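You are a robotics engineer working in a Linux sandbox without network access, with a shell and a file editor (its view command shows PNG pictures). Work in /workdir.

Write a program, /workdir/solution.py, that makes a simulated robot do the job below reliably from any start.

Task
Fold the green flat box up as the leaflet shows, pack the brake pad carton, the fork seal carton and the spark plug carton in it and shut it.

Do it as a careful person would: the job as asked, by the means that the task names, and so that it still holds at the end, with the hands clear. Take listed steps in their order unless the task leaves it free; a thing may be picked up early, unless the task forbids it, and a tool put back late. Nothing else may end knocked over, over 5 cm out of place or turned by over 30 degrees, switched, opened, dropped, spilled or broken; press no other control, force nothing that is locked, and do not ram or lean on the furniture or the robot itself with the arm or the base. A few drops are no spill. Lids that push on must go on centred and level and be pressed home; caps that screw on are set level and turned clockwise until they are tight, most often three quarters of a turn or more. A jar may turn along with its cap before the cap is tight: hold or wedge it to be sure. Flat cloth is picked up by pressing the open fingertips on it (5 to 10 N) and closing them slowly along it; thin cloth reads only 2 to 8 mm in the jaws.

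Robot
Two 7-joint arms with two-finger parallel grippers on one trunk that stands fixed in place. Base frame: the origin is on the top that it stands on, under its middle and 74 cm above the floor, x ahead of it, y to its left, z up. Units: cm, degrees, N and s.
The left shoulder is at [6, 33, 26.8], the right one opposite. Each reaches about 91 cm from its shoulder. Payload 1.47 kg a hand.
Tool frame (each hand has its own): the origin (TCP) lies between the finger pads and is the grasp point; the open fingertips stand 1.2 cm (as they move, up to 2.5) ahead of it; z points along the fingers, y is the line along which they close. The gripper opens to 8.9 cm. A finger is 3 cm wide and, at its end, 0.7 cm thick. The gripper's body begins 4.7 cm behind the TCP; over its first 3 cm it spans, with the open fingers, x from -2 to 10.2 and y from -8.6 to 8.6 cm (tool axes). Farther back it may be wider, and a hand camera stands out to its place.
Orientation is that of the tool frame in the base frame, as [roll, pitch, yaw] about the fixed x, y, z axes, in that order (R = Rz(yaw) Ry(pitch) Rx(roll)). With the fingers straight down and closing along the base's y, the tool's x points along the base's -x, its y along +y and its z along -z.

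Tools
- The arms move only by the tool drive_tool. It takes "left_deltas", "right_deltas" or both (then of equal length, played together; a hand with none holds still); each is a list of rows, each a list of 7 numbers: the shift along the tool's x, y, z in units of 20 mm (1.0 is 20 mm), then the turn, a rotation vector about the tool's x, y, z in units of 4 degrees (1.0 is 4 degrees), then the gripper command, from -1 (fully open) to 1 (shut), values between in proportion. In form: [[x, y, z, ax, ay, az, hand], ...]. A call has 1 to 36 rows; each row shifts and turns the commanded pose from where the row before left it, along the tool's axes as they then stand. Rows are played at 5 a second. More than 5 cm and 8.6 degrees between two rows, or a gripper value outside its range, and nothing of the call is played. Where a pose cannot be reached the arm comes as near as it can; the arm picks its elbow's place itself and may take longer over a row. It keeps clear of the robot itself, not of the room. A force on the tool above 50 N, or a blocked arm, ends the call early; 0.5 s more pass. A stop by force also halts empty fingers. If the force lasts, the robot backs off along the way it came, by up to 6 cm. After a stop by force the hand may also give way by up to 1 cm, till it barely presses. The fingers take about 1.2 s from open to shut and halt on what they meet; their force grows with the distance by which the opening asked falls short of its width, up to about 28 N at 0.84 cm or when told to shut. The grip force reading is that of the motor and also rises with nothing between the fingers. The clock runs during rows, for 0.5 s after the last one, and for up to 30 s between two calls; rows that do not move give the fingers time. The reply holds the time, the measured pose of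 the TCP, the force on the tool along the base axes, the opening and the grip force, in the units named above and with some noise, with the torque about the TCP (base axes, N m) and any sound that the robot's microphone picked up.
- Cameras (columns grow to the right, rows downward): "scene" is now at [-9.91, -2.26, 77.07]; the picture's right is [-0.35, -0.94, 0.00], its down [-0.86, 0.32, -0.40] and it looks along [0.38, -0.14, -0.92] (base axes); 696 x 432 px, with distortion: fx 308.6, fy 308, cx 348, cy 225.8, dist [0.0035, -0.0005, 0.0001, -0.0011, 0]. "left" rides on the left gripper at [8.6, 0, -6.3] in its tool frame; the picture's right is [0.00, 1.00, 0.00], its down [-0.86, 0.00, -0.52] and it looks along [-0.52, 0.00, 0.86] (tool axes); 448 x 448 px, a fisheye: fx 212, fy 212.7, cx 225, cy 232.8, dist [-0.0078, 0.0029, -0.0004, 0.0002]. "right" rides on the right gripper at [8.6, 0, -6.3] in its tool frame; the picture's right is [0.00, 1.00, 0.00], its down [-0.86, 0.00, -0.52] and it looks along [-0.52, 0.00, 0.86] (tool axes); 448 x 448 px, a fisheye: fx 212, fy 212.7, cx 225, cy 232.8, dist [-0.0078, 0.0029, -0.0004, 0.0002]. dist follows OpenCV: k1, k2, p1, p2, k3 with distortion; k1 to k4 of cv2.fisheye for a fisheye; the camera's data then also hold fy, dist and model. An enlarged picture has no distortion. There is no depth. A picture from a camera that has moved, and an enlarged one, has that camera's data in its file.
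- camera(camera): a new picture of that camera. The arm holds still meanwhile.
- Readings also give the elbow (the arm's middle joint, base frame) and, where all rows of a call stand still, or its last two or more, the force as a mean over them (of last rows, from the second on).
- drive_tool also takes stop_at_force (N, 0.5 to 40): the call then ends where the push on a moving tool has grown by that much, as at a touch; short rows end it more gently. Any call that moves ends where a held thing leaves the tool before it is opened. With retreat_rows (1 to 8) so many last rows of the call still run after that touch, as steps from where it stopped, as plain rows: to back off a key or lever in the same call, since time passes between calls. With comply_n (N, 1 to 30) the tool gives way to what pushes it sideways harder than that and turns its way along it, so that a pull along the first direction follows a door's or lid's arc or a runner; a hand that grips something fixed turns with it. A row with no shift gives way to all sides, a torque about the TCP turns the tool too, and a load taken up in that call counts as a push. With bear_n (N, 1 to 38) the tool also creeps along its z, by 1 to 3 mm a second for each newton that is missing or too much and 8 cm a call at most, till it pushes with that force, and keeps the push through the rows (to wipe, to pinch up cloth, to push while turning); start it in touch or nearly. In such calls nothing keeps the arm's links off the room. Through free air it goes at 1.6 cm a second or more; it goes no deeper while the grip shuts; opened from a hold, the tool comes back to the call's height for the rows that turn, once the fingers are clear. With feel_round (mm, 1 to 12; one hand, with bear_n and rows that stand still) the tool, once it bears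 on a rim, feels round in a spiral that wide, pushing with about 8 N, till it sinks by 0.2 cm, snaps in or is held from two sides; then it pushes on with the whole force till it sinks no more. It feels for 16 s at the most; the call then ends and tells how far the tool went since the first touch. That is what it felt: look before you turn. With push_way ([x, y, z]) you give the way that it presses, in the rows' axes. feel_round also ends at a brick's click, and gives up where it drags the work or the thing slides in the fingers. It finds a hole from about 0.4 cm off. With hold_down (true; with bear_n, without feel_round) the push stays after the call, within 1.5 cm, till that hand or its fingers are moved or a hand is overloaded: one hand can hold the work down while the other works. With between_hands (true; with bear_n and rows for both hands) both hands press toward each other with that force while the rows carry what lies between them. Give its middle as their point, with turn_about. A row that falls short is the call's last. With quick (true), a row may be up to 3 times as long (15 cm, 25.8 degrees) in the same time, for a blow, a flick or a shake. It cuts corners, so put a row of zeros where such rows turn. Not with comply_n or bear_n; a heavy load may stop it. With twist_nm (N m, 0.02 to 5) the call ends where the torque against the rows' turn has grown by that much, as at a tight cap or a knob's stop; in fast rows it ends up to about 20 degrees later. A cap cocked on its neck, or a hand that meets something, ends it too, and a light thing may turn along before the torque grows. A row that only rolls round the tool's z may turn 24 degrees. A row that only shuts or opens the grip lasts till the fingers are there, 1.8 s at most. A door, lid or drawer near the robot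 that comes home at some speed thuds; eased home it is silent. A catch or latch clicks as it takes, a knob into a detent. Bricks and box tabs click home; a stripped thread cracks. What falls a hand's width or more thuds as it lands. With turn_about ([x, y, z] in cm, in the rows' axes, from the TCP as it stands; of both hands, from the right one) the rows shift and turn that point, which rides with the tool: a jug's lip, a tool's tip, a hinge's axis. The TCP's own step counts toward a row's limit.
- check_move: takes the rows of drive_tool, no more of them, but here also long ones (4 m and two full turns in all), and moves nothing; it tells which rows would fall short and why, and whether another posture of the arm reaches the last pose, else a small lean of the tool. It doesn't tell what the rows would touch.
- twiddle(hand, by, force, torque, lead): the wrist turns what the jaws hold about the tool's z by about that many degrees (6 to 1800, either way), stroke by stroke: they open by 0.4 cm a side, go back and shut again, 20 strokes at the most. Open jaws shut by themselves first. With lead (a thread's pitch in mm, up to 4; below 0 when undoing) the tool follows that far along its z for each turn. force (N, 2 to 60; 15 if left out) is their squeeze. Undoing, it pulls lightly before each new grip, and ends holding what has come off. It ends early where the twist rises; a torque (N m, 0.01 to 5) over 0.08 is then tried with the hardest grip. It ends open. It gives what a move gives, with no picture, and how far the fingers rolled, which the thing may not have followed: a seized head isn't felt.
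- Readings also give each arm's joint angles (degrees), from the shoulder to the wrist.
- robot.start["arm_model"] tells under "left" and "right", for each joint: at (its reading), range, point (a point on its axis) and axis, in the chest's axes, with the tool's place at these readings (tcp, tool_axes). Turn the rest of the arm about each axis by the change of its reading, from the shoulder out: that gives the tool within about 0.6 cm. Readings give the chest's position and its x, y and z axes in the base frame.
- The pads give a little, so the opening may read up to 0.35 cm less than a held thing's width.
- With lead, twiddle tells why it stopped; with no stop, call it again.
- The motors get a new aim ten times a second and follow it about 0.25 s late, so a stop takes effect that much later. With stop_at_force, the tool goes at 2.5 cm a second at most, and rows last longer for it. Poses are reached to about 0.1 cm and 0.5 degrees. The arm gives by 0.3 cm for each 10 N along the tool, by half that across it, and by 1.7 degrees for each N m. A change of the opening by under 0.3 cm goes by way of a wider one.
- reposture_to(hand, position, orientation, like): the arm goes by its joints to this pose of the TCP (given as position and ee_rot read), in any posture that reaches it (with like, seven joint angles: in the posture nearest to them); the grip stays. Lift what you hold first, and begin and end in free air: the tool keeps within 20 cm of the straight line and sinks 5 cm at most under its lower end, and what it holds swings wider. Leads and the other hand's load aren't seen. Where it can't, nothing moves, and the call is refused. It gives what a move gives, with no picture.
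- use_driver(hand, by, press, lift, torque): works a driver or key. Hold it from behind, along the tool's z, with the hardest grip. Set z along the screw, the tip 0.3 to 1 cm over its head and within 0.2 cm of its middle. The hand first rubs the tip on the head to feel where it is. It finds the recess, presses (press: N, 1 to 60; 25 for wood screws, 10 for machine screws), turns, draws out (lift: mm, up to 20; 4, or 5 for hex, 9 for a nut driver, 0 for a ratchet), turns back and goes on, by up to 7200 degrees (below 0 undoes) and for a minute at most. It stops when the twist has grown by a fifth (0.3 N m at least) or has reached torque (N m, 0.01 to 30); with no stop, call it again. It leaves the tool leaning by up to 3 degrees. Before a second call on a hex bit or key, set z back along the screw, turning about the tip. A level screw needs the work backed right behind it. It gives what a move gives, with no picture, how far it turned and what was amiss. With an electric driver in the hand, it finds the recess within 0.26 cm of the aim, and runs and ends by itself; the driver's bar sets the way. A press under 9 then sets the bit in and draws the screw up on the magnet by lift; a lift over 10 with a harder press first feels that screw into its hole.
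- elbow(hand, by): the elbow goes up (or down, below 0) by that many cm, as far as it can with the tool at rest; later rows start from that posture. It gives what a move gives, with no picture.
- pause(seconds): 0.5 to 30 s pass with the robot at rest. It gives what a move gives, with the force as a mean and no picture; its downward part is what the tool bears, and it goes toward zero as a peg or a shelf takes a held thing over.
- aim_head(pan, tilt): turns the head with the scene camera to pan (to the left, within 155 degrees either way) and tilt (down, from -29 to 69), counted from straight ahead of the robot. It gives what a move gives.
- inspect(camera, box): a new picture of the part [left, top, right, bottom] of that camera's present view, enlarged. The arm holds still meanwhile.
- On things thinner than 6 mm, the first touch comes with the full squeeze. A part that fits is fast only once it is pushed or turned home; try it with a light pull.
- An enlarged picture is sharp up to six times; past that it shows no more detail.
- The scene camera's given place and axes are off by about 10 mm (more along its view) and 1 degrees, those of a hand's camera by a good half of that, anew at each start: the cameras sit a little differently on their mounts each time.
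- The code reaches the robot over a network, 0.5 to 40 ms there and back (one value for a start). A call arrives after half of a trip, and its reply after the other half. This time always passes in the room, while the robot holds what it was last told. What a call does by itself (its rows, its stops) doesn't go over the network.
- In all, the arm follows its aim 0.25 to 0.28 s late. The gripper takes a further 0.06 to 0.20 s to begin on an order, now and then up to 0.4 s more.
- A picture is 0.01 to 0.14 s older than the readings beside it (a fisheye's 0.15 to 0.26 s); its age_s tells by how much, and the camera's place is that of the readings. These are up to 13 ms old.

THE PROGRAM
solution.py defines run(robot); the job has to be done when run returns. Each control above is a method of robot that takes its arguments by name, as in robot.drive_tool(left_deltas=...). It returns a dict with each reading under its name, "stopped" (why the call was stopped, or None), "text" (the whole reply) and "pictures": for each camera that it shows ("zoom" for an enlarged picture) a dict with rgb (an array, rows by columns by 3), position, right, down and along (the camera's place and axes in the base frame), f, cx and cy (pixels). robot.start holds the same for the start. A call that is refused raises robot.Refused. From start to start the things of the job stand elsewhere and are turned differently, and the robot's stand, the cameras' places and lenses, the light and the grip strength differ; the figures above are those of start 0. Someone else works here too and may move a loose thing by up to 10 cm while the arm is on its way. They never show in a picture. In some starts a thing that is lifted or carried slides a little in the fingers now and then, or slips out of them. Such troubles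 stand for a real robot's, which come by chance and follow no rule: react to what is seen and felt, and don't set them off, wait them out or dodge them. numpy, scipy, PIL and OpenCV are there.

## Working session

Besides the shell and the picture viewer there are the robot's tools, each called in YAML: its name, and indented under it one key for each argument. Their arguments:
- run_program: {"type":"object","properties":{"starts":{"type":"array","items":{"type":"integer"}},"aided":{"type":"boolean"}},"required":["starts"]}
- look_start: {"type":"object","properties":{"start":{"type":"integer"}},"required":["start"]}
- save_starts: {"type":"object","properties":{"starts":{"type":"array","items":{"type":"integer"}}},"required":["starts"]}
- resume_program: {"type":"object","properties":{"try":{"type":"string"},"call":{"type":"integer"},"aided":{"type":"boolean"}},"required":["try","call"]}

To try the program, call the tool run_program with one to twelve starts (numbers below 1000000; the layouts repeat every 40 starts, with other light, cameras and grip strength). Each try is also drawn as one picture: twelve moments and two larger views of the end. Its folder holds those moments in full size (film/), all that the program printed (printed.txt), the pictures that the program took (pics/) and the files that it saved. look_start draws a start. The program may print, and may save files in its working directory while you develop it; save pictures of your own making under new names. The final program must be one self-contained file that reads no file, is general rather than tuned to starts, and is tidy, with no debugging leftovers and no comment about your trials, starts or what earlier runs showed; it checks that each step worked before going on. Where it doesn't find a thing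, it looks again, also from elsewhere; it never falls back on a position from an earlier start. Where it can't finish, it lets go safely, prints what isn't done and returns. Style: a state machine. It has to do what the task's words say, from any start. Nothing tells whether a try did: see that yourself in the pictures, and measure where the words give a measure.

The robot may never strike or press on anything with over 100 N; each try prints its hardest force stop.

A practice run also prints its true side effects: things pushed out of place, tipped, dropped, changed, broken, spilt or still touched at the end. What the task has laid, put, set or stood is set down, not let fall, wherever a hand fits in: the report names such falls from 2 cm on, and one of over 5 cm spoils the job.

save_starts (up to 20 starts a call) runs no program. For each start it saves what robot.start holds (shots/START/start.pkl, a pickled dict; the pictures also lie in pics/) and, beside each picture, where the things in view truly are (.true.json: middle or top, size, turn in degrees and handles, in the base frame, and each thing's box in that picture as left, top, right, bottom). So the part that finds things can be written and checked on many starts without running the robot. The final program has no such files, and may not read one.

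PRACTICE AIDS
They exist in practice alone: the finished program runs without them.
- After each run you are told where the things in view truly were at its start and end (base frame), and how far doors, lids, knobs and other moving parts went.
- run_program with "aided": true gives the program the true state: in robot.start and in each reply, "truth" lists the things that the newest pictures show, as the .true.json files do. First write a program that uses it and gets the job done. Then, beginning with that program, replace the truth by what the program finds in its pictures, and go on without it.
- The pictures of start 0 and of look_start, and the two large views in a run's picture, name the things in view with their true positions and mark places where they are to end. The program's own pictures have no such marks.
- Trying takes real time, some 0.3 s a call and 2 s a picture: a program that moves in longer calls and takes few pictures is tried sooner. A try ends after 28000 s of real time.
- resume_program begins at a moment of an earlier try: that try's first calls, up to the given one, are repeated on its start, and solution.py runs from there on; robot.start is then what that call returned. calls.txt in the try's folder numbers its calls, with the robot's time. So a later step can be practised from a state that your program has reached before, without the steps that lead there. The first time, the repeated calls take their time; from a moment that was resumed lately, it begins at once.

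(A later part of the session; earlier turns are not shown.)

```bash
cd /workdir && cat dev/devjob.py; dmesg 2>/dev/null | tail; cat /sys/fs/cgroup/memory.events /sys/fs/cgroup/memory.max /sys/fs/cgroup/memory.peak 2>/dev/null; free -m; ls -la --time-style=full-iso runs/068_start46 | head -20; ls -la --time-style=full-iso runs/068_start45 | head -8
```

```text
import pickle,time
T0=time.time()
np.set_printoptions(precision=1, suppress=True, linewidth=220)
import builtins
def print(*a): builtins.print(re.sub(r'\.(?=[ \]])| +(?= )|(?<=\[) ','',' '.join(map(str,a))),file=open('log.txt','a'))
def short(n): return ''.join(w[0] for w in n.split()).upper()
_fc=find_carton
def find_carton(views,c,centre,reach,level,**k):
    p,q=_fc(views,c,centre,reach,level,**k); t=JOB.T.get(c.name); print(f'   carton {c.colour} r{reach} q{q:.2f}',p,t and ('err',(p-JOB.at(c.name))[:2],t['centre'][2],t['tilt'])); return p,q
class Dev(Job):
    last={}; n=0; MAXCALLS=1500; MAXTIME=3500
    def __init__(s,robot):
        global JOB; JOB=s
        super().__init__(robot); s.T={}; s.note(robot.start); call=s.body.call; s.shots=0
        def c(tool,**k):
            r=call(tool,**k); s.note(r); s.n+=1
            if s.n>s.MAXCALLS or time.time()-T0>s.MAXTIME: print('LIMIT',s.n,time.time()-T0); raise SystemExit('too many calls')
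            if r.get('stopped'): print('   STOP',r['stopped'][8:].replace('the force on the tool ','').replace('(the readings are from after the stop)','').split(';')[0][:80])
            for l in r['text'].split('\n'):
                if 'out of reach' in l or not l.startswith(('left','right','clock','chest','head','taken','stopped','stops')): print('   TEXT',l[:140])
            if r.get('pictures'):
                pickle.dump(dict(pictures=r['pictures'],truth=dict(s.T),now=r.get('truth'),reading={k:v for k,v in s.body.reading.items() if k not in('pictures','truth')},done=[x.name for x in s.done],place=s.place,angles=dict(s.card.angles),mounts=s.eyes.mounts,model={k:v for k,v in robot.start.items() if k not in('pictures','truth')}),open(f'shot{s.shots:03d}.pkl','wb')); s.shots+=1
            return r
        s.body.call=c; fit=s.eyes.fit_card; gauge=s.card.gauge
        def f(views,place,angles,rough):
            q=fit(views,place,angles,rough); b=s.T.get('green flat box')
            print(f'   fit#{s.shots} n{len(views)} q{q:.2f}',s.place if rough or not b else '',b and f"err{from_base(s.place,vec(*b['centre']))[:2]} {wrap(s.place[2]-b['yaw']):.1f}" or ''); return q
        def g(views,shapes):
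            ok=gauge(views,shapes); print('   gauge',ok,' '.join(f"{short(n)} {s.card.angles[n]:.0f}/{s.T.get('green flat box '+n,{}).get('now',0):.0f}" for n in shapes[0])); return ok
        s.eyes.fit_card=f; s.card.gauge=g
    def note(s,r):
        for t in r.get('truth') or []: s.T[t['name']]=t
    def at(s,n): t=s.T[n]; return vec(*t['centre'][:2],t['yaw'])
    def survey(s):
        n=super().survey(); r=s.body.room; print('room',r.yaw,r.low,r.high,r.leaflet,f'real {time.time()-T0:.0f}s')
        pickle.dump(dict(room=(r.yaw,r.low,r.high,r.leaflet),place=s.place,cartons=[c.place for c in s.cartons],start={k:v for k,v in s.body.robot.start.items() if k not in('pictures','truth')}),open('survey.pkl','wb')); return n
    def plan(s):
        n=super().plan()
        print(f"t{s.body.reading['clock']:.0f} r{time.time()-T0:.0f} #{s.n} ==",n.__name__,s.step and s.step.name,s.place,s.agenda[0][1][-1] if n==s.slide else ''); return n
    def watch(s,tag):
        if tag=='pinched':
            c=to_base(s.place,vec(0,6,0)); s.body.call('aim_head',pan=float(azimuth(c)),tilt=float(min(68,np.degrees(np.arctan2(72,norm(c))))))
        elif tag in('tucked','left'): s.body.call('camera',camera='scene')
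        s.log(tag)
    def angles(s):
        b=s.T.get('green flat box')
        return f"d{from_base(s.place,vec(*b['centre']))[:2].round(1)} t{b['tilt']} "+' '.join(f"{short(n[15:])}={t['now']:.0f}" for n,t in sorted(s.T.items()) if 'now' in t and abs(t['now']-s.last.get(n,0))>1.5 and not s.last.update({n:t['now']})) if b else ''
    def log(s,tag,other=None):
        h=s.stance.worker; R=turn(UP,-s.place[2])
        if other:
            p,Q=s.body.pose(other); tag+=str(from_base(s.place,p+Q[:,2]*2.45-Q[:,0]*1.5).round(1))
        print(f"  {tag:8s} t{s.body.reading['clock']:.0f} {h[0]} tip{s.tip().round(1)} F{(R@s.body.force(h)).round(0)} H{(R@s.body.force(OTHER[h])).round(0)} w{s.body.opening(h):.1f} | ".replace(' w0.0','')+s.angles().replace(' t0 ',' '))
def run(robot):
    import traceback
    try: Dev(robot).run()
    except Exception: print(traceback.format_exc()); raise
               total        used        free      shared  buff/cache   available
Mem:            3987         368        3217          13         640        3618
Swap:              0           0           0
total 5812
drwxr-xr-x   4 agent agent   4096 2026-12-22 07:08:42.500638614 +0000 .
drwxr-xr-x 164 agent agent   4096 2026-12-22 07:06:09.740645395 +0000 ..
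-rw-r--r--   1 agent agent    203 1970-01-01 00:00:00.000000000 +0000 calls.txt
drwxr-xr-x   2 agent agent   4096 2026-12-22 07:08:42.252638625 +0000 film
-rw-r--r--   1 agent agent 928966 1970-01-01 00:00:00.000000000 +0000 film.png
-rw-r--r--   1 agent agent    374 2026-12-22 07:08:15.612639807 +0000 log.txt
drwxr-xr-x   2 agent agent   4096 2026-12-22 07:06:32.412644389 +0000 pics
-rw-r--r--   1 agent agent      0 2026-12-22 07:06:10.037189322 +0000 printed.txt
-rw-r--r--   1 agent agent 910993 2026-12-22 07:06:15.609463886 +0000 shot000.pkl
-rw-r--r--   1 agent agent 611081 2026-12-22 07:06:17.533914714 +0000 shot001.pkl
-rw-r--r--   1 agent agent 611082 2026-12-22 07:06:19.330992130 +0000 shot002.pkl
-rw-r--r--   1 agent agent 910993 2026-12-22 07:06:24.152644755 +0000 shot003.pkl
-rw-r--r--   1 agent agent 910993 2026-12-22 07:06:28.280644572 +0000 shot004.pkl
-rw-r--r--   1 agent agent 910993 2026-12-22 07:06:32.508644384 +0000 shot005.pkl
-rw-r--r--   1 agent agent 113232 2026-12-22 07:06:08.566935739 +0000 solution.py
total 72380
drwxr-xr-x   4 agent agent    4096 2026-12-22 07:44:19.812543728 +0000 .
drwxr-xr-x 164 agent agent    4096 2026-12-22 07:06:09.740645395 +0000 ..
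-rw-r--r--   1 agent agent   15152 1970-01-01 00:00:00.000000000 +0000 calls.txt
drwxr-xr-x   2 agent agent    4096 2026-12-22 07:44:19.584543739 +0000 film
-rw-r--r--   1 agent agent 1487050 1970-01-01 00:00:00.000000000 +0000 film.png
-rw-r--r--   1 agent agent   14011 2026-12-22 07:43:15.060546603 +0000 log.txt
drwxr-xr-x   2 agent agent   12288 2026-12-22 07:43:02.730946852 +0000 pics
```

```bash
cd /workdir && cat src/d_vision.py
```

```text
# ---------------------------------------------------------------- seeing

CARD = 0.3      # its thickness
SIDE_X, WALL_Y, EAR_Y, LID_Y, WING_X, FLAP_Y, WALL = 9.65, 8.16, 7.81, 12.94, 9.2, 28.24, 4.8
COLOURS = {     # above zero for the colour, from the logarithms of red over green and of green over blue
    'grey': lambda red, yellow: 0.15 - np.hypot(red - 0.04, yellow - 0.02),
    'green': lambda red, yellow: np.minimum(-0.07 - red, yellow - 0.08),
    'red': lambda red, yellow: np.minimum(red - 0.22, 0.45 * (red - 0.1) - yellow),
    'yellow': lambda red, yellow: np.minimum(yellow - 0.3 - 1.1 * red, np.minimum(red + 0.1, 0.36 - red)),
    'blue': lambda red, yellow: np.minimum(-0.09 - yellow, 0.06 - red)}
MAST_BALLS = np.array([(x, 0, 9.5, 4.3) for x in np.arange(-10, 6, 2.5)] + [(0, 0, 2, 5.3), (0, 0, 6, 5.3)]
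                      + [(-0.26 * (z - 8), 0, z, 3.3) for z in range(12, 45, 3)])


class View:
    """A picture, with the parts that the robot hides; the mount is the camera's shift and turn in its own axes."""

    def __init__(self, picture, mount, arm_balls):
        def covered(balls, margin):
            middles = (balls[:, :3] - self.eye) @ self.axes
            tangents = np.sqrt(np.maximum(norm(middles) ** 2 - (margin * balls[:, 3]) ** 2, 0))
            return (rays @ middles.T > norm(rays)[..., None] * tangents).any(-1)
        self.picture, self.mount, self.fisheye = picture, mount, picture.get('model') == 'fisheye'
        self.focal, self.centre = vec(picture['f'], picture['fy']), vec(picture['cx'], picture['cy'])
        self.logs = np.log(cv2.GaussianBlur(picture['rgb'].astype(np.float32), (0, 0), 0.6) + 4)
        self.chroma = self.logs[..., 0] - self.logs[..., 1], self.logs[..., 1] - self.logs[..., 2]
        height, width = self.logs.shape[:2]
        pixels = np.stack(np.meshgrid(np.arange(1.5, width, 4), np.arange(1.5, height, 4)), -1)
        flat = (pixels - self.centre) / self.focal
        off = norm(flat)[..., None]
        rays = np.concatenate([flat, off / np.tan(off) if self.fisheye else np.ones_like(off)], -1)
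        framed = self.fisheye & ((off[..., 0] > 1.07) | (pixels[..., 1] > 0.79 * height))    # lens rim and gripper body
        near, hidden = (cv2.resize(np.uint8(part), (width, height))
                        for part in (covered(np.r_[arm_balls, MAST_BALLS], 1.5), framed | covered(MAST_BALLS, 1)))
        robot = cv2.morphologyEx(near & (self.colour('grey') > 0), cv2.MORPH_OPEN, np.ones((3, 3)))
        self.open = 1 - np.float32(hidden | cv2.dilate(robot, np.ones((5, 5))))

    @property
    def axes(self):
        given = np.array([self.picture[key] for key in ('right', 'down', 'along')]).T
        return given @ Rotation.from_rotvec(self.mount[3:], degrees=True).as_matrix()

    @property
    def eye(self):
        return self.picture['position'] + self.axes @ self.mount[:3]

    def pixels(self, points):
        local = (points - self.eye) @ self.axes
        flat, depth, k = local[..., :2], local[..., 2:], self.picture['dist']
        if self.fisheye:
            off = norm(flat)[..., None] + 1e-9
            angle = np.arctan2(off, depth)
            flat = flat / off * angle * np.polyval([*k[::-1], 1], np.minimum(angle, 1.2) ** 2)
        else:
            flat = flat / np.maximum(depth, 1e-3)
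            square = np.minimum(norm(flat)[..., None] ** 2, 3)
            flat = flat * (np.polyval([k[4], k[1], k[0], 1], square) + 2 * np.clip(flat, -2, 2) @ [[k[3]], [k[2]]]) + square * [k[3], k[2]]
        return np.clip(self.centre + self.focal * flat, -9, 9999).astype(np.float32)

    def sample(self, image, points):
        """The values of an image at a grid of points; not a number where they are hidden."""
        pixels = self.pixels(points)
        return np.where(cv2.remap(self.open, pixels, None, cv2.INTER_LINEAR) > 0.99,
                        cv2.remap(image, pixels, None, cv2.INTER_LINEAR), np.nan)

    def colour(self, name):
        return COLOURS[name](*self.chroma)

    @cached_property
    def against_wood(self):
        """How much redder, yellower and brighter each pixel is than the table, as learnt from what looks like wood."""
        parts = *self.chroma, self.logs[..., 1].copy()
        red, yellow, _ = table = [self.sample(part, table_grid(vec(15, 0), 60, 1.)) for part in parts]
        likely = (yellow > np.maximum(0.12, 0.8 * red)) & (yellow < 0.5) & (red > 0.05)
        return [part - np.percentile(np.r_[seen[likely], usual], rank)
                for part, seen, usual, rank in zip(parts, table, (0.17, 0.28, 4.9), (50, 50, 75))]

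    def wood(self):
        """Above zero where the table shows."""
        red, yellow, _ = self.against_wood
        return np.min([0.11 + yellow, 0.25 - yellow, 0.13 + red, yellow + 0.075 - 1.2 * red], 0)

    def evidence(self, name):
        """1 for a colour and -1 for others; print tells little, and the glossy cartons glare more than the table."""
        rgb, shown = self.picture['rgb'], self.colour(name) > 0
        if name == 'yellow':    # where it glares, it is only a little yellower than the wood, but brighter
            red, yellow, bright = self.against_wood
            pale = (yellow > np.maximum(2 * red + 0.09, -0.08)) & (red < -0.02) & (self.chroma[0] > 0.01)
            shown |= pale & (bright > 0.25) & (rgb[..., 0] < 248)
        return np.select([shown, rgb.min(2) > 240, (self.colour('grey') > -0.04) | (rgb.max(2) > 247)], [1, 0.4, -0.1], -1)

    def shadow(self, points, level=0.):
        """Where the rays through points meet a level."""
        eye = self.eye
        return eye + (points - eye) * (eye[2] - level) / np.maximum(eye[2] - points[..., 2:], 0.3 * eye[2])


def table_grid(centre, reach, pitch, level=0.):
    steps = np.arange(-int(reach / pitch), int(reach / pitch) + 1) * pitch
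    return np.stack(np.broadcast_arrays(centre[0] + steps[:, None], centre[1] + steps, level), -1)


def votes(views, images, points):
    """What the image of each view has at points, or 0 if it does not see them, shared among the views that do."""
    values = np.array([np.where(view.eye[2] > 0.4 * norm(points * [1, 1, 0] - view.eye), view.sample(np.float32(image), points), np.nan)
                       for view, image in zip(views, images)])
    return np.float32(np.nan_to_num(values) / np.maximum(np.isfinite(values).sum(0), 1))


def search(views, colour, solids, centre, reach, yaws, pitch):
    """The place, within reach of a centre, where convex solids best cover a colour that ends at their outline.

    Also tells how much of them was in view, and how well what was in view agreed."""
    span, level = 1.5 * norm(np.concatenate(solids)).max() + 3, np.concatenate(solids)[:, 2].mean()
    grid, half = table_grid(centre, reach + span, pitch, level), int(span / pitch)
    maps = votes(views, [view.evidence(colour) for view in views], grid)
    spots, size, best = grid[half:-half, half:-half], 2 * half + 1, (-np.inf,)
    for yaw in yaws:
        insides = np.zeros((len(views), 3 * size, 3 * size), np.float32)
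        for (view, inside), solid in itertools.product(zip(views, insides), solids):
            corners = (view.shadow(to_base([*centre[:2], yaw], solid), level)[:, :2] - centre[:2]) / pitch + half
            cv2.fillConvexPoly(inside, cv2.convexHull(np.int32(16 * (3 * corners[:, ::-1] + 1))), 1., shift=4)
        insides = insides.reshape(-1, size, 3, size, 3).mean((2, 4))
        rims = 2 * ndimage.gaussian_filter(insides, (0, 1.2 / pitch, 1.2 / pitch)) * (1 - insides)
        scores = sum(cv2.matchTemplate(labels, inside, cv2.TM_CCORR) - cv2.matchTemplate(np.maximum(labels, 0), rim, cv2.TM_CCORR)
                     for labels, inside, rim in zip(maps, insides, rims))
        i, j = np.unravel_index(np.where(norm(spots[..., :2] - centre[:2]) <= reach, scores, -np.inf).argmax(), scores.shape)
        if scores[i, j] > best[0]:
            seen = (np.abs(maps[:, i:i + size, j:j + size]) * insides).sum() + 1
            best = scores[i, j], vec(*spots[i, j, :2], yaw), seen / (insides.sum((1, 2)).mean() + 1), scores[i, j] / seen
    return best[1:]


def find_carton(views, carton, centre, reach, level, any_yaw=True):
    """The place of a carton that stands at a level within reach of a centre, and how surely it was seen."""
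    solids = [np.array(list(itertools.product((-0.5, 0.5), (-0.5, 0.5), (0, 1)))) * carton.size + level * UP]
    place = centre
    for radius, spacing, pitch in ((reach, 22.5, 0.5), (3, 9., 0.25)):
        yaws = np.arange(0, carton.symmetry, spacing) if any_yaw else centre[2:]
        place = search(views, carton.colour, solids, place, radius, yaws, pitch)[0]
    place, seen, agreed = search(views, carton.colour, solids, place, 0.8, place[2] + np.arange(-8, 9, 2.), 0.125)
    return place, agreed * min(1, seen / 0.6)


def find_table(views):
    """The yaw and the corners of the rectangle round the robot that holds most wood."""
    half, images = 125, [np.sign(np.maximum(view.wood(), view.colour('green'))) for view in views]
    top, best = votes(views, images, table_grid(vec(0, 0), half, 1.)).sum(0) - 0.05, (-np.inf,)
    for yaw in np.arange(0, 180, 0.5):
        turned, spans = cv2.warpAffine(top, cv2.getRotationMatrix2D((half, half), -yaw, 1), top.shape), [(half - 20, half + 20)] * 2
        for axis in (0, 1, 0, 1):
            sums = np.cumsum(np.take(turned, range(*spans[1 - axis]), 1 - axis).sum(1 - axis))
            spans[axis] = sums[:half - 10].argmin() + 1, sums[half + 10:].argmax() + half + 11
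        low, high = np.transpose(spans) - half - 0.5
        if np.diff(high - low) < 0:
            best = max(best, (sums[spans[1][1] - 1] - sums[spans[1][0] - 1], yaw, low, high), key=lambda option: option[0])
    return best[1:]


def find_room(views, feet, card):
    """The table, and the leaflet that stands along its edge by the wall."""
    def shown(images, points):
        return (votes(views, images, to_base(places, points)) > 0).any(0).mean(1)
    (yaw, low, high), best = find_table(views), (-np.inf,)
    face = np.array([(x, 13.5 * share - 9.6, 26.5 * share) for x in np.linspace(-19, 19, 20) for share in np.linspace(0.1, 0.7, 7)])
    under, around = (np.concatenate([along([(-21 - out, 2, 0), (-21 - out, -9.6 - out, 0), (21 + out, -9.6 - out, 0), (21 + out, 2, 0)], 2)
                                     for out in outs]) for outs in ((-0.4, -1.4, -2.4), (0.4, 1.4, 2.4)))
    greens, woods = [view.colour('green') for view in views], [view.wood() for view in views]
    blank = to_base(card.place, card.marks[::16])
    for _ in range(2):
        places = np.array([(x, high[1] - y, off) for x in np.arange(low[0] + 15, high[0] - 12) for y in range(10, 16) for off in range(-6, 7, 3)])
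        places = (spun(places * [1, 1, 0], yaw) + UP * (places[:, 2:] + yaw))[:, None]
        places = places[(np.abs(from_base(places, blank)) > [19, 6, 9]).any(2).all(1)]
        drawn = shown(greens, face)
        scores = 5 * np.minimum(drawn, 0.15) + shown(list(map(np.maximum, woods, greens)), around) - 1.5 * shown(woods, under)
        scores -= np.abs(places[:, 0, 2] - yaw) / 300
        if scores.max() > best[0]:
            best = scores.max(), Room(yaw, low, high, places[scores.argmax(), 0], feet)
        yaw, low, high = yaw + 180, -high, -low
    return best[1]


def symmetric(half):
    return [(-half[0][0], half[0][1])] + half + [(-x, y) for x, y in half[:0:-1]]


def flipped(outline):
    outline = [(-x, y) for x, y in outline]
    return outline[1::-1] + outline[:1:-1]


PANELS = {      # the panel that each hangs on, and its flat outline: anticlockwise, beginning with that crease
    'floor': (None, symmetric([(SIDE_X, -WALL_Y), (SIDE_X, WALL_Y)])),
    'front wall': ('floor', symmetric([(-9.8, -WALL_Y), (-9.8, -12.96)])),
    'wall top': ('front wall', symmetric([(-9.4, -12.96), (-9.4, -13.64)])),
    'inner wall': ('wall top', symmetric([(-9.37, -13.64), (-9.05, -18.25)])),
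    'back wall': ('floor', symmetric([(9.68, WALL_Y), (9.68, LID_Y)])),
    'lid': ('back wall', symmetric([(WING_X, LID_Y), (WING_X, FLAP_Y)])),
    'lid flap': ('lid', symmetric([(8.7, FLAP_Y), (7.4, 32.23)])),
    'right side': ('floor', [(SIDE_X, EAR_Y), (SIDE_X, -EAR_Y), (14.44, -EAR_Y), (14.44, EAR_Y)]),
    'right front ear': ('right side', [(14.25, -EAR_Y), (9.95, -EAR_Y), (9.95, -13.76), (13.25, -13.76), (14.25, -11.7)]),
    'right back ear': ('right side', [(9.95, EAR_Y), (14.25, EAR_Y), (14.25, 11.35), (13.28, 13.35), (9.95, 13.35)]),
    'right lid wing': ('lid', [(WING_X, 27.65), (WING_X, 13.45), (10.3, 14), (11.3, 14.85), (12.36, 16.35), (13.18, 18.25),
                               (13.18, 26.05)])}
PANELS.update({name.replace('right', 'left'): (parent.replace('right', 'left'), flipped(outline))
               for name, (parent, outline) in PANELS.items() if name.startswith('right')})


class Card:
    """The box as hinged slabs, green on their faces and creases but not on their cut edges, fitted to pictures."""

    def __init__(self):
        self.place, self.angles = np.zeros(3), dict.fromkeys(PANELS, 0.)
        self.outlines = [np.array([(x, y, CARD / 2) for x, y in outline]) for _, outline in PANELS.values()]
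        self.moves = np.eye(len(PANELS), dtype=bool)      # the creases that move each panel
        for i, (parent, _) in enumerate(PANELS.values()):
            if parent:
                self.moves[i] |= self.moves[list(PANELS).index(parent)]
        self.planes, self.green = np.tile([0., 0, 1, CARD], (len(PANELS), 9, 1)), np.ones((len(PANELS), 9), bool)
        self.planes[:, 1], marks = (0, 0, -1, 0), []
        for i, outline in enumerate(self.outlines):
            for k, (a, b) in enumerate(zip(outline, np.roll(outline, -1, 0)), 2):
                way, count = (b - a) / norm(b - a), int(norm(b - a) / 0.6) + 1
                outward = np.cross(way, UP)
                beside = ((a + b) / 2 + 0.05 * outward)[:2].tolist()
                self.planes[i, k] = *outward, outward @ a
                self.green[i, k] = any(cv2.pointPolygonTest(np.float32(other), beside, False) > 0 for _, other in PANELS.values())
                marks += [(i, *(a + share * (b - a) + face * UP), *way)
                          for share in (np.arange(count) + 0.5) / count for face in (-CARD / 2, CARD / 2)]
        self.owners, self.marks, self.ways = np.array(marks)[:, 0].astype(int), np.array(marks)[:, 1:4], np.array(marks)[:, 4:]
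        middles = np.array([outline.mean(0) for outline in self.outlines])[self.owners]
        self.spots = middles + (self.marks - middles) * np.random.default_rng(0).uniform(0.2, 0.95, (len(marks), 1))

    def frames(self, place):
        """The rotation and the shift that take each panel from the flat card to where it is."""
        frames = {None: (turn(UP, place[2]), place * [1, 1, 0])}
        for (name, (parent, _)), (a, b, *_) in zip(PANELS.items(), self.outlines):
            (rotation, shift), fold = frames[parent], turn((b - a) / norm(b - a), self.angles[name] * bool(parent))
            frames[name] = rotation @ fold, shift + rotation @ (a - fold @ a)
        return (np.array([frames[name][k] for name in PANELS]) for k in (0, 1))

    def folded(self, points):
        """Points of the flat card, one for each mark, where the folds and the card's place take them."""
        rotations, shifts = self.frames(self.place)
        return np.einsum('nij,nj->ni', rotations[self.owners], points) + shifts[self.owners]

    def solids(self):
        return [outline @ rotation.T + shift for outline, rotation, shift in zip(self.outlines, *self.frames(np.zeros(3)))]

    def cast(self, eye, points):
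        """Whether the rays through points meet green card, and at which share of the way they meet the card."""
        rotations, shifts = self.frames(self.place)
        normals = self.planes[..., :3] @ rotations.swapaxes(1, 2)
        room = self.planes[..., 3] + np.einsum('pkc,pc->pk', normals, shifts - eye)
        slopes = np.tensordot(points - eye, normals, (1, 2)) + 1e-12
        entries, exits = np.where(slopes < 0, room / slopes, 0), np.where(slopes > 0, room / slopes, np.inf)
        shares = np.where(entries.max(2) < exits.min(2), entries.max(2), np.inf)
        rays, panels = np.arange(len(points)), shares.argmin(1)
        return self.green[panels, entries[rays, panels].argmax(1)] & np.isfinite(shares.min(1)), shares.min(1)

    def borders(self, view, reach):
        """Marks where the green should end in a view: panel, point, way out of the green, pixel size,
        and how far along that way it does end, which is infinite if not within reach."""
        eye, points = view.eye, self.folded(self.marks)
        across = np.cross(points - eye, self.folded(self.marks + self.ways) - points)
        fit = np.isfinite(view.sample(view.open, points[None])[0]) & (norm(across) > 0.3 * norm(points - eye))
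        owners, points, across = self.owners[fit], points[fit], across[fit] / norm(across[fit])[:, None]
        pixel = norm(points - eye) / view.focal[0]
        beside = points + np.multiply.outer([-0.2, -1, -1.8, 0.2, 1, 1.8], pixel[:, None] * across)
        green, share = (part.reshape(2, 3, -1) for part in self.cast(eye, beside.reshape(-1, 3)))
        fit = (green.all(1) & ~green.any(1)[::-1]).any(0) & (share[:, 0].max(0) > 1 - 0.1 / norm(points - eye))
        owners, points, pixel, across = owners[fit], points[fit], pixel[fit], (across * (2 * green[0, 0, :, None] - 1))[fit]
        if not len(points):
            return owners, points, across, pixel, pixel
        steps = np.linspace(-1, 1, 41) * (reach + 3 * pixel[:, None])
        values = view.sample(view.colour('green'), points[:, None] + steps[..., None] * across[:, None])
        inner, outer = values[:, :-1], values[:, 1:]
        ends = np.where((inner > 0) & (outer <= 0), steps[:, :-1] + np.diff(steps) * inner / np.maximum(inner - outer, 1e-6), np.inf)
        return owners, points, across, pixel, ends[np.arange(len(ends)), np.abs(ends).argmin(1)]

    def fit(self, views, doubt, mounts, reaches):
        """Move the card, and the mounts that come with a doubt, until its borders lie on those of the views.

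        Tells the share of the borders that do, or nothing if they leave the place in doubt."""
        def state():
            return np.concatenate([self.place, list(self.angles.values()), *(mount for mount, _ in mounts)])
        raised = self.moves @ (np.array(list(self.angles.values())) != 0)
        doubts = [doubt, [1e-3], np.where(raised, 6., 1.)[1:], *(np.full(6, spread) for _, spread in mounts)]
        prior, firmness = state(), np.diag(np.concatenate(doubts) ** -2.)
        prior[3 + len(PANELS):] = 0
        for reach in reaches:
            rotations, shifts = self.frames(self.place)
            ends = np.einsum('pij,pkj->kpi', rotations, [outline[:2] for outline in self.outlines]) + shifts
            axes = (ends[1] - ends[0]) / norm(ends[1] - ends[0])[:, None]
            parts = []
            for view in views:
                owners, points, across, pixel, miss = self.borders(view, reach)
                slopes = [across[:, :2], np.radians(np.cross(points - self.place * [1, 1, 0], across)[:, 2:]),
                          np.radians(np.einsum('npi,pi->np', np.cross(points[:, None] - ends[0], across[:, None]), axes)) * self.moves[owners]]
                own = -np.c_[across @ view.axes, np.radians(np.cross(points - view.eye, across) @ view.axes)]
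                slopes += [own * (mount is view.mount) for mount, _ in mounts]
                parts.append((np.concatenate(slopes, 1), miss, np.hypot(0.08, 0.8 * pixel)))
            slopes, miss, noise = (np.concatenate(part) for part in zip(*parts))
            found, change = np.isfinite(miss), np.zeros(len(prior))
            agreed = np.abs(miss) < 2.5 * noise
            slopes, miss, noise = slopes[found], miss[found], noise[found]
            for _ in range(4):
                weights = (3 * noise) ** -2 / (1 + ((miss - slopes @ change) / np.maximum(noise, reach / 3)) ** 2) ** 2
                knowledge = firmness + slopes.T @ (weights[:, None] * slopes)
                change = np.linalg.solve(knowledge, slopes.T @ (weights * miss) + firmness @ (prior - state()))
            self.place, folds, *rest = np.split(state() + change, np.cumsum([3, len(PANELS)] + [6] * len(mounts)))
            self.angles = dict(zip(PANELS, folds * raised))
            for (mount, _), value in zip(mounts, rest):
                mount[:] = value
        return agreed.sum() / (len(agreed) + 5) * (np.diag(np.linalg.inv(knowledge))[:3] < [0.25, 0.25, 4]).all()

    def gauge(self, views, shapes):
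        """Take on those fold angles that explain the views clearly better than unlike ones; tells if some do."""
        known, scores, spots = self.angles, [], []
        chosen = self.moves[:, [list(PANELS).index(name) for name in shapes[0]]].any(1)[self.owners]
        for shape in shapes:
            self.angles = known | shape
            spots.append(self.folded(self.spots)[chosen])
        spots = np.random.default_rng(0).choice(np.concatenate(spots), 300)
        greens = [np.nan_to_num(view.sample(np.float32(view.evidence('green')), spots[None])[0]) for view in views]
        for shape in shapes:
            self.angles = known | shape
            miss = np.concatenate([self.borders(view, 0.2)[4] for view in views])
            covered = sum(green @ self.cast(view.eye, spots)[0] for view, green in zip(views, greens))
            scores.append(np.maximum(1 - (miss / 0.3) ** 2, -1).sum() + covered)
        best, angles = np.argmax(scores), np.array([list(shape.values()) for shape in shapes])
        clear = scores[best] > np.max(np.array(scores)[np.abs(angles - angles[best])[:, :2].sum(1) > 25], initial=-np.inf) + 16
        self.angles = known | shapes[best] if clear else known
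        return clear


class Eyes:
    """The cameras, with what is known of how they sit on their mounts, and the card as they last saw it."""

    def __init__(self, body):
        self.body, self.card = body, Card()
        self.mounts = {camera: np.zeros(6) for camera in ('scene', *HANDS)}
        self.doubts = {'scene': 1., 'left': 0.5, 'right': 0.5}      # about the mounts, in cm and degrees

    def view(self, camera):
        body, balls = self.body, []
        picture = body.call('camera', camera=camera)['pictures'][camera]
        for hand, arm in body.arms.items():
            own = np.c_[arm.balls(body.joints(hand), body.opening(hand)), ARM_RADII]
            balls += [np.delete(own, slice(8, len(HAND_BALLS) + 2), 0) if hand == camera else own]
            balls += [[(*arm.foot[:2], z, 6) for z in (0, 12)]]
        return View(picture, self.mounts[camera], np.concatenate(balls))

    def views(self, cameras):
        self.body.call('pause', seconds=0.5)
        return [self.view(camera) for camera in cameras]

    def panorama(self):
        views = self.views(self.mounts)
        for pan in (-90, 0, 90):
            self.body.call('aim_head', pan=pan, tilt=60)
            views += self.views(['scene'])
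        return views

    def overview(self):
        """The card from the head and from both hands."""
        self.body.call('aim_head', pan=float(azimuth(self.card.place)), tilt=60)
        return self.views(self.mounts)

    def fit_card(self, views, place, angles, rough):
        self.card.place, self.card.angles = place, dict(angles)
        reaches = (2.5, 2., 1.6, 1.2, 0.8, 0.5, 0.3, 0.2)[2 * (not rough):]
        mounts = [(self.mounts[camera], doubt) for camera, doubt in self.doubts.items()]
        return self.card.fit(views, (2., 2., 5.) if rough else (1., 1., 4.), mounts, reaches)

    def find_card(self, views, anywhere=False):
        """Fit the card where it was, else round about or anywhere; tells if that worked."""
        card, trials = self.card, []
        known, angles, solids = card.place, card.angles, card.solids()
        for centre, reach, swing in [(known, 0, 0), (known, 14, 40), (vec(25, 0, 0), 90, 180)][:2 + anywhere]:
            place = centre
            if reach:
                place = search(views, 'green', solids, centre, reach, centre[2] + np.arange(-swing, swing + 1, 5.), 1.)[0]
                place = search(views, 'green', solids, place, 4, place[2] + np.arange(-8, 9, 2.), 0.5)[0]
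            trials.append((self.fit_card(views, place, angles, reach > 0), card.place))
            if trials[-1][0] > 0.8:
                return True
            for camera in self.doubts:
                self.mounts[camera][:] = 0
        agreement, place = max(trials, key=lambda trial: trial[0])
        if agreement > 0.55:
            return self.fit_card(views, place, angles, False) > 0
        card.place, card.angles = known, angles
        return False
```

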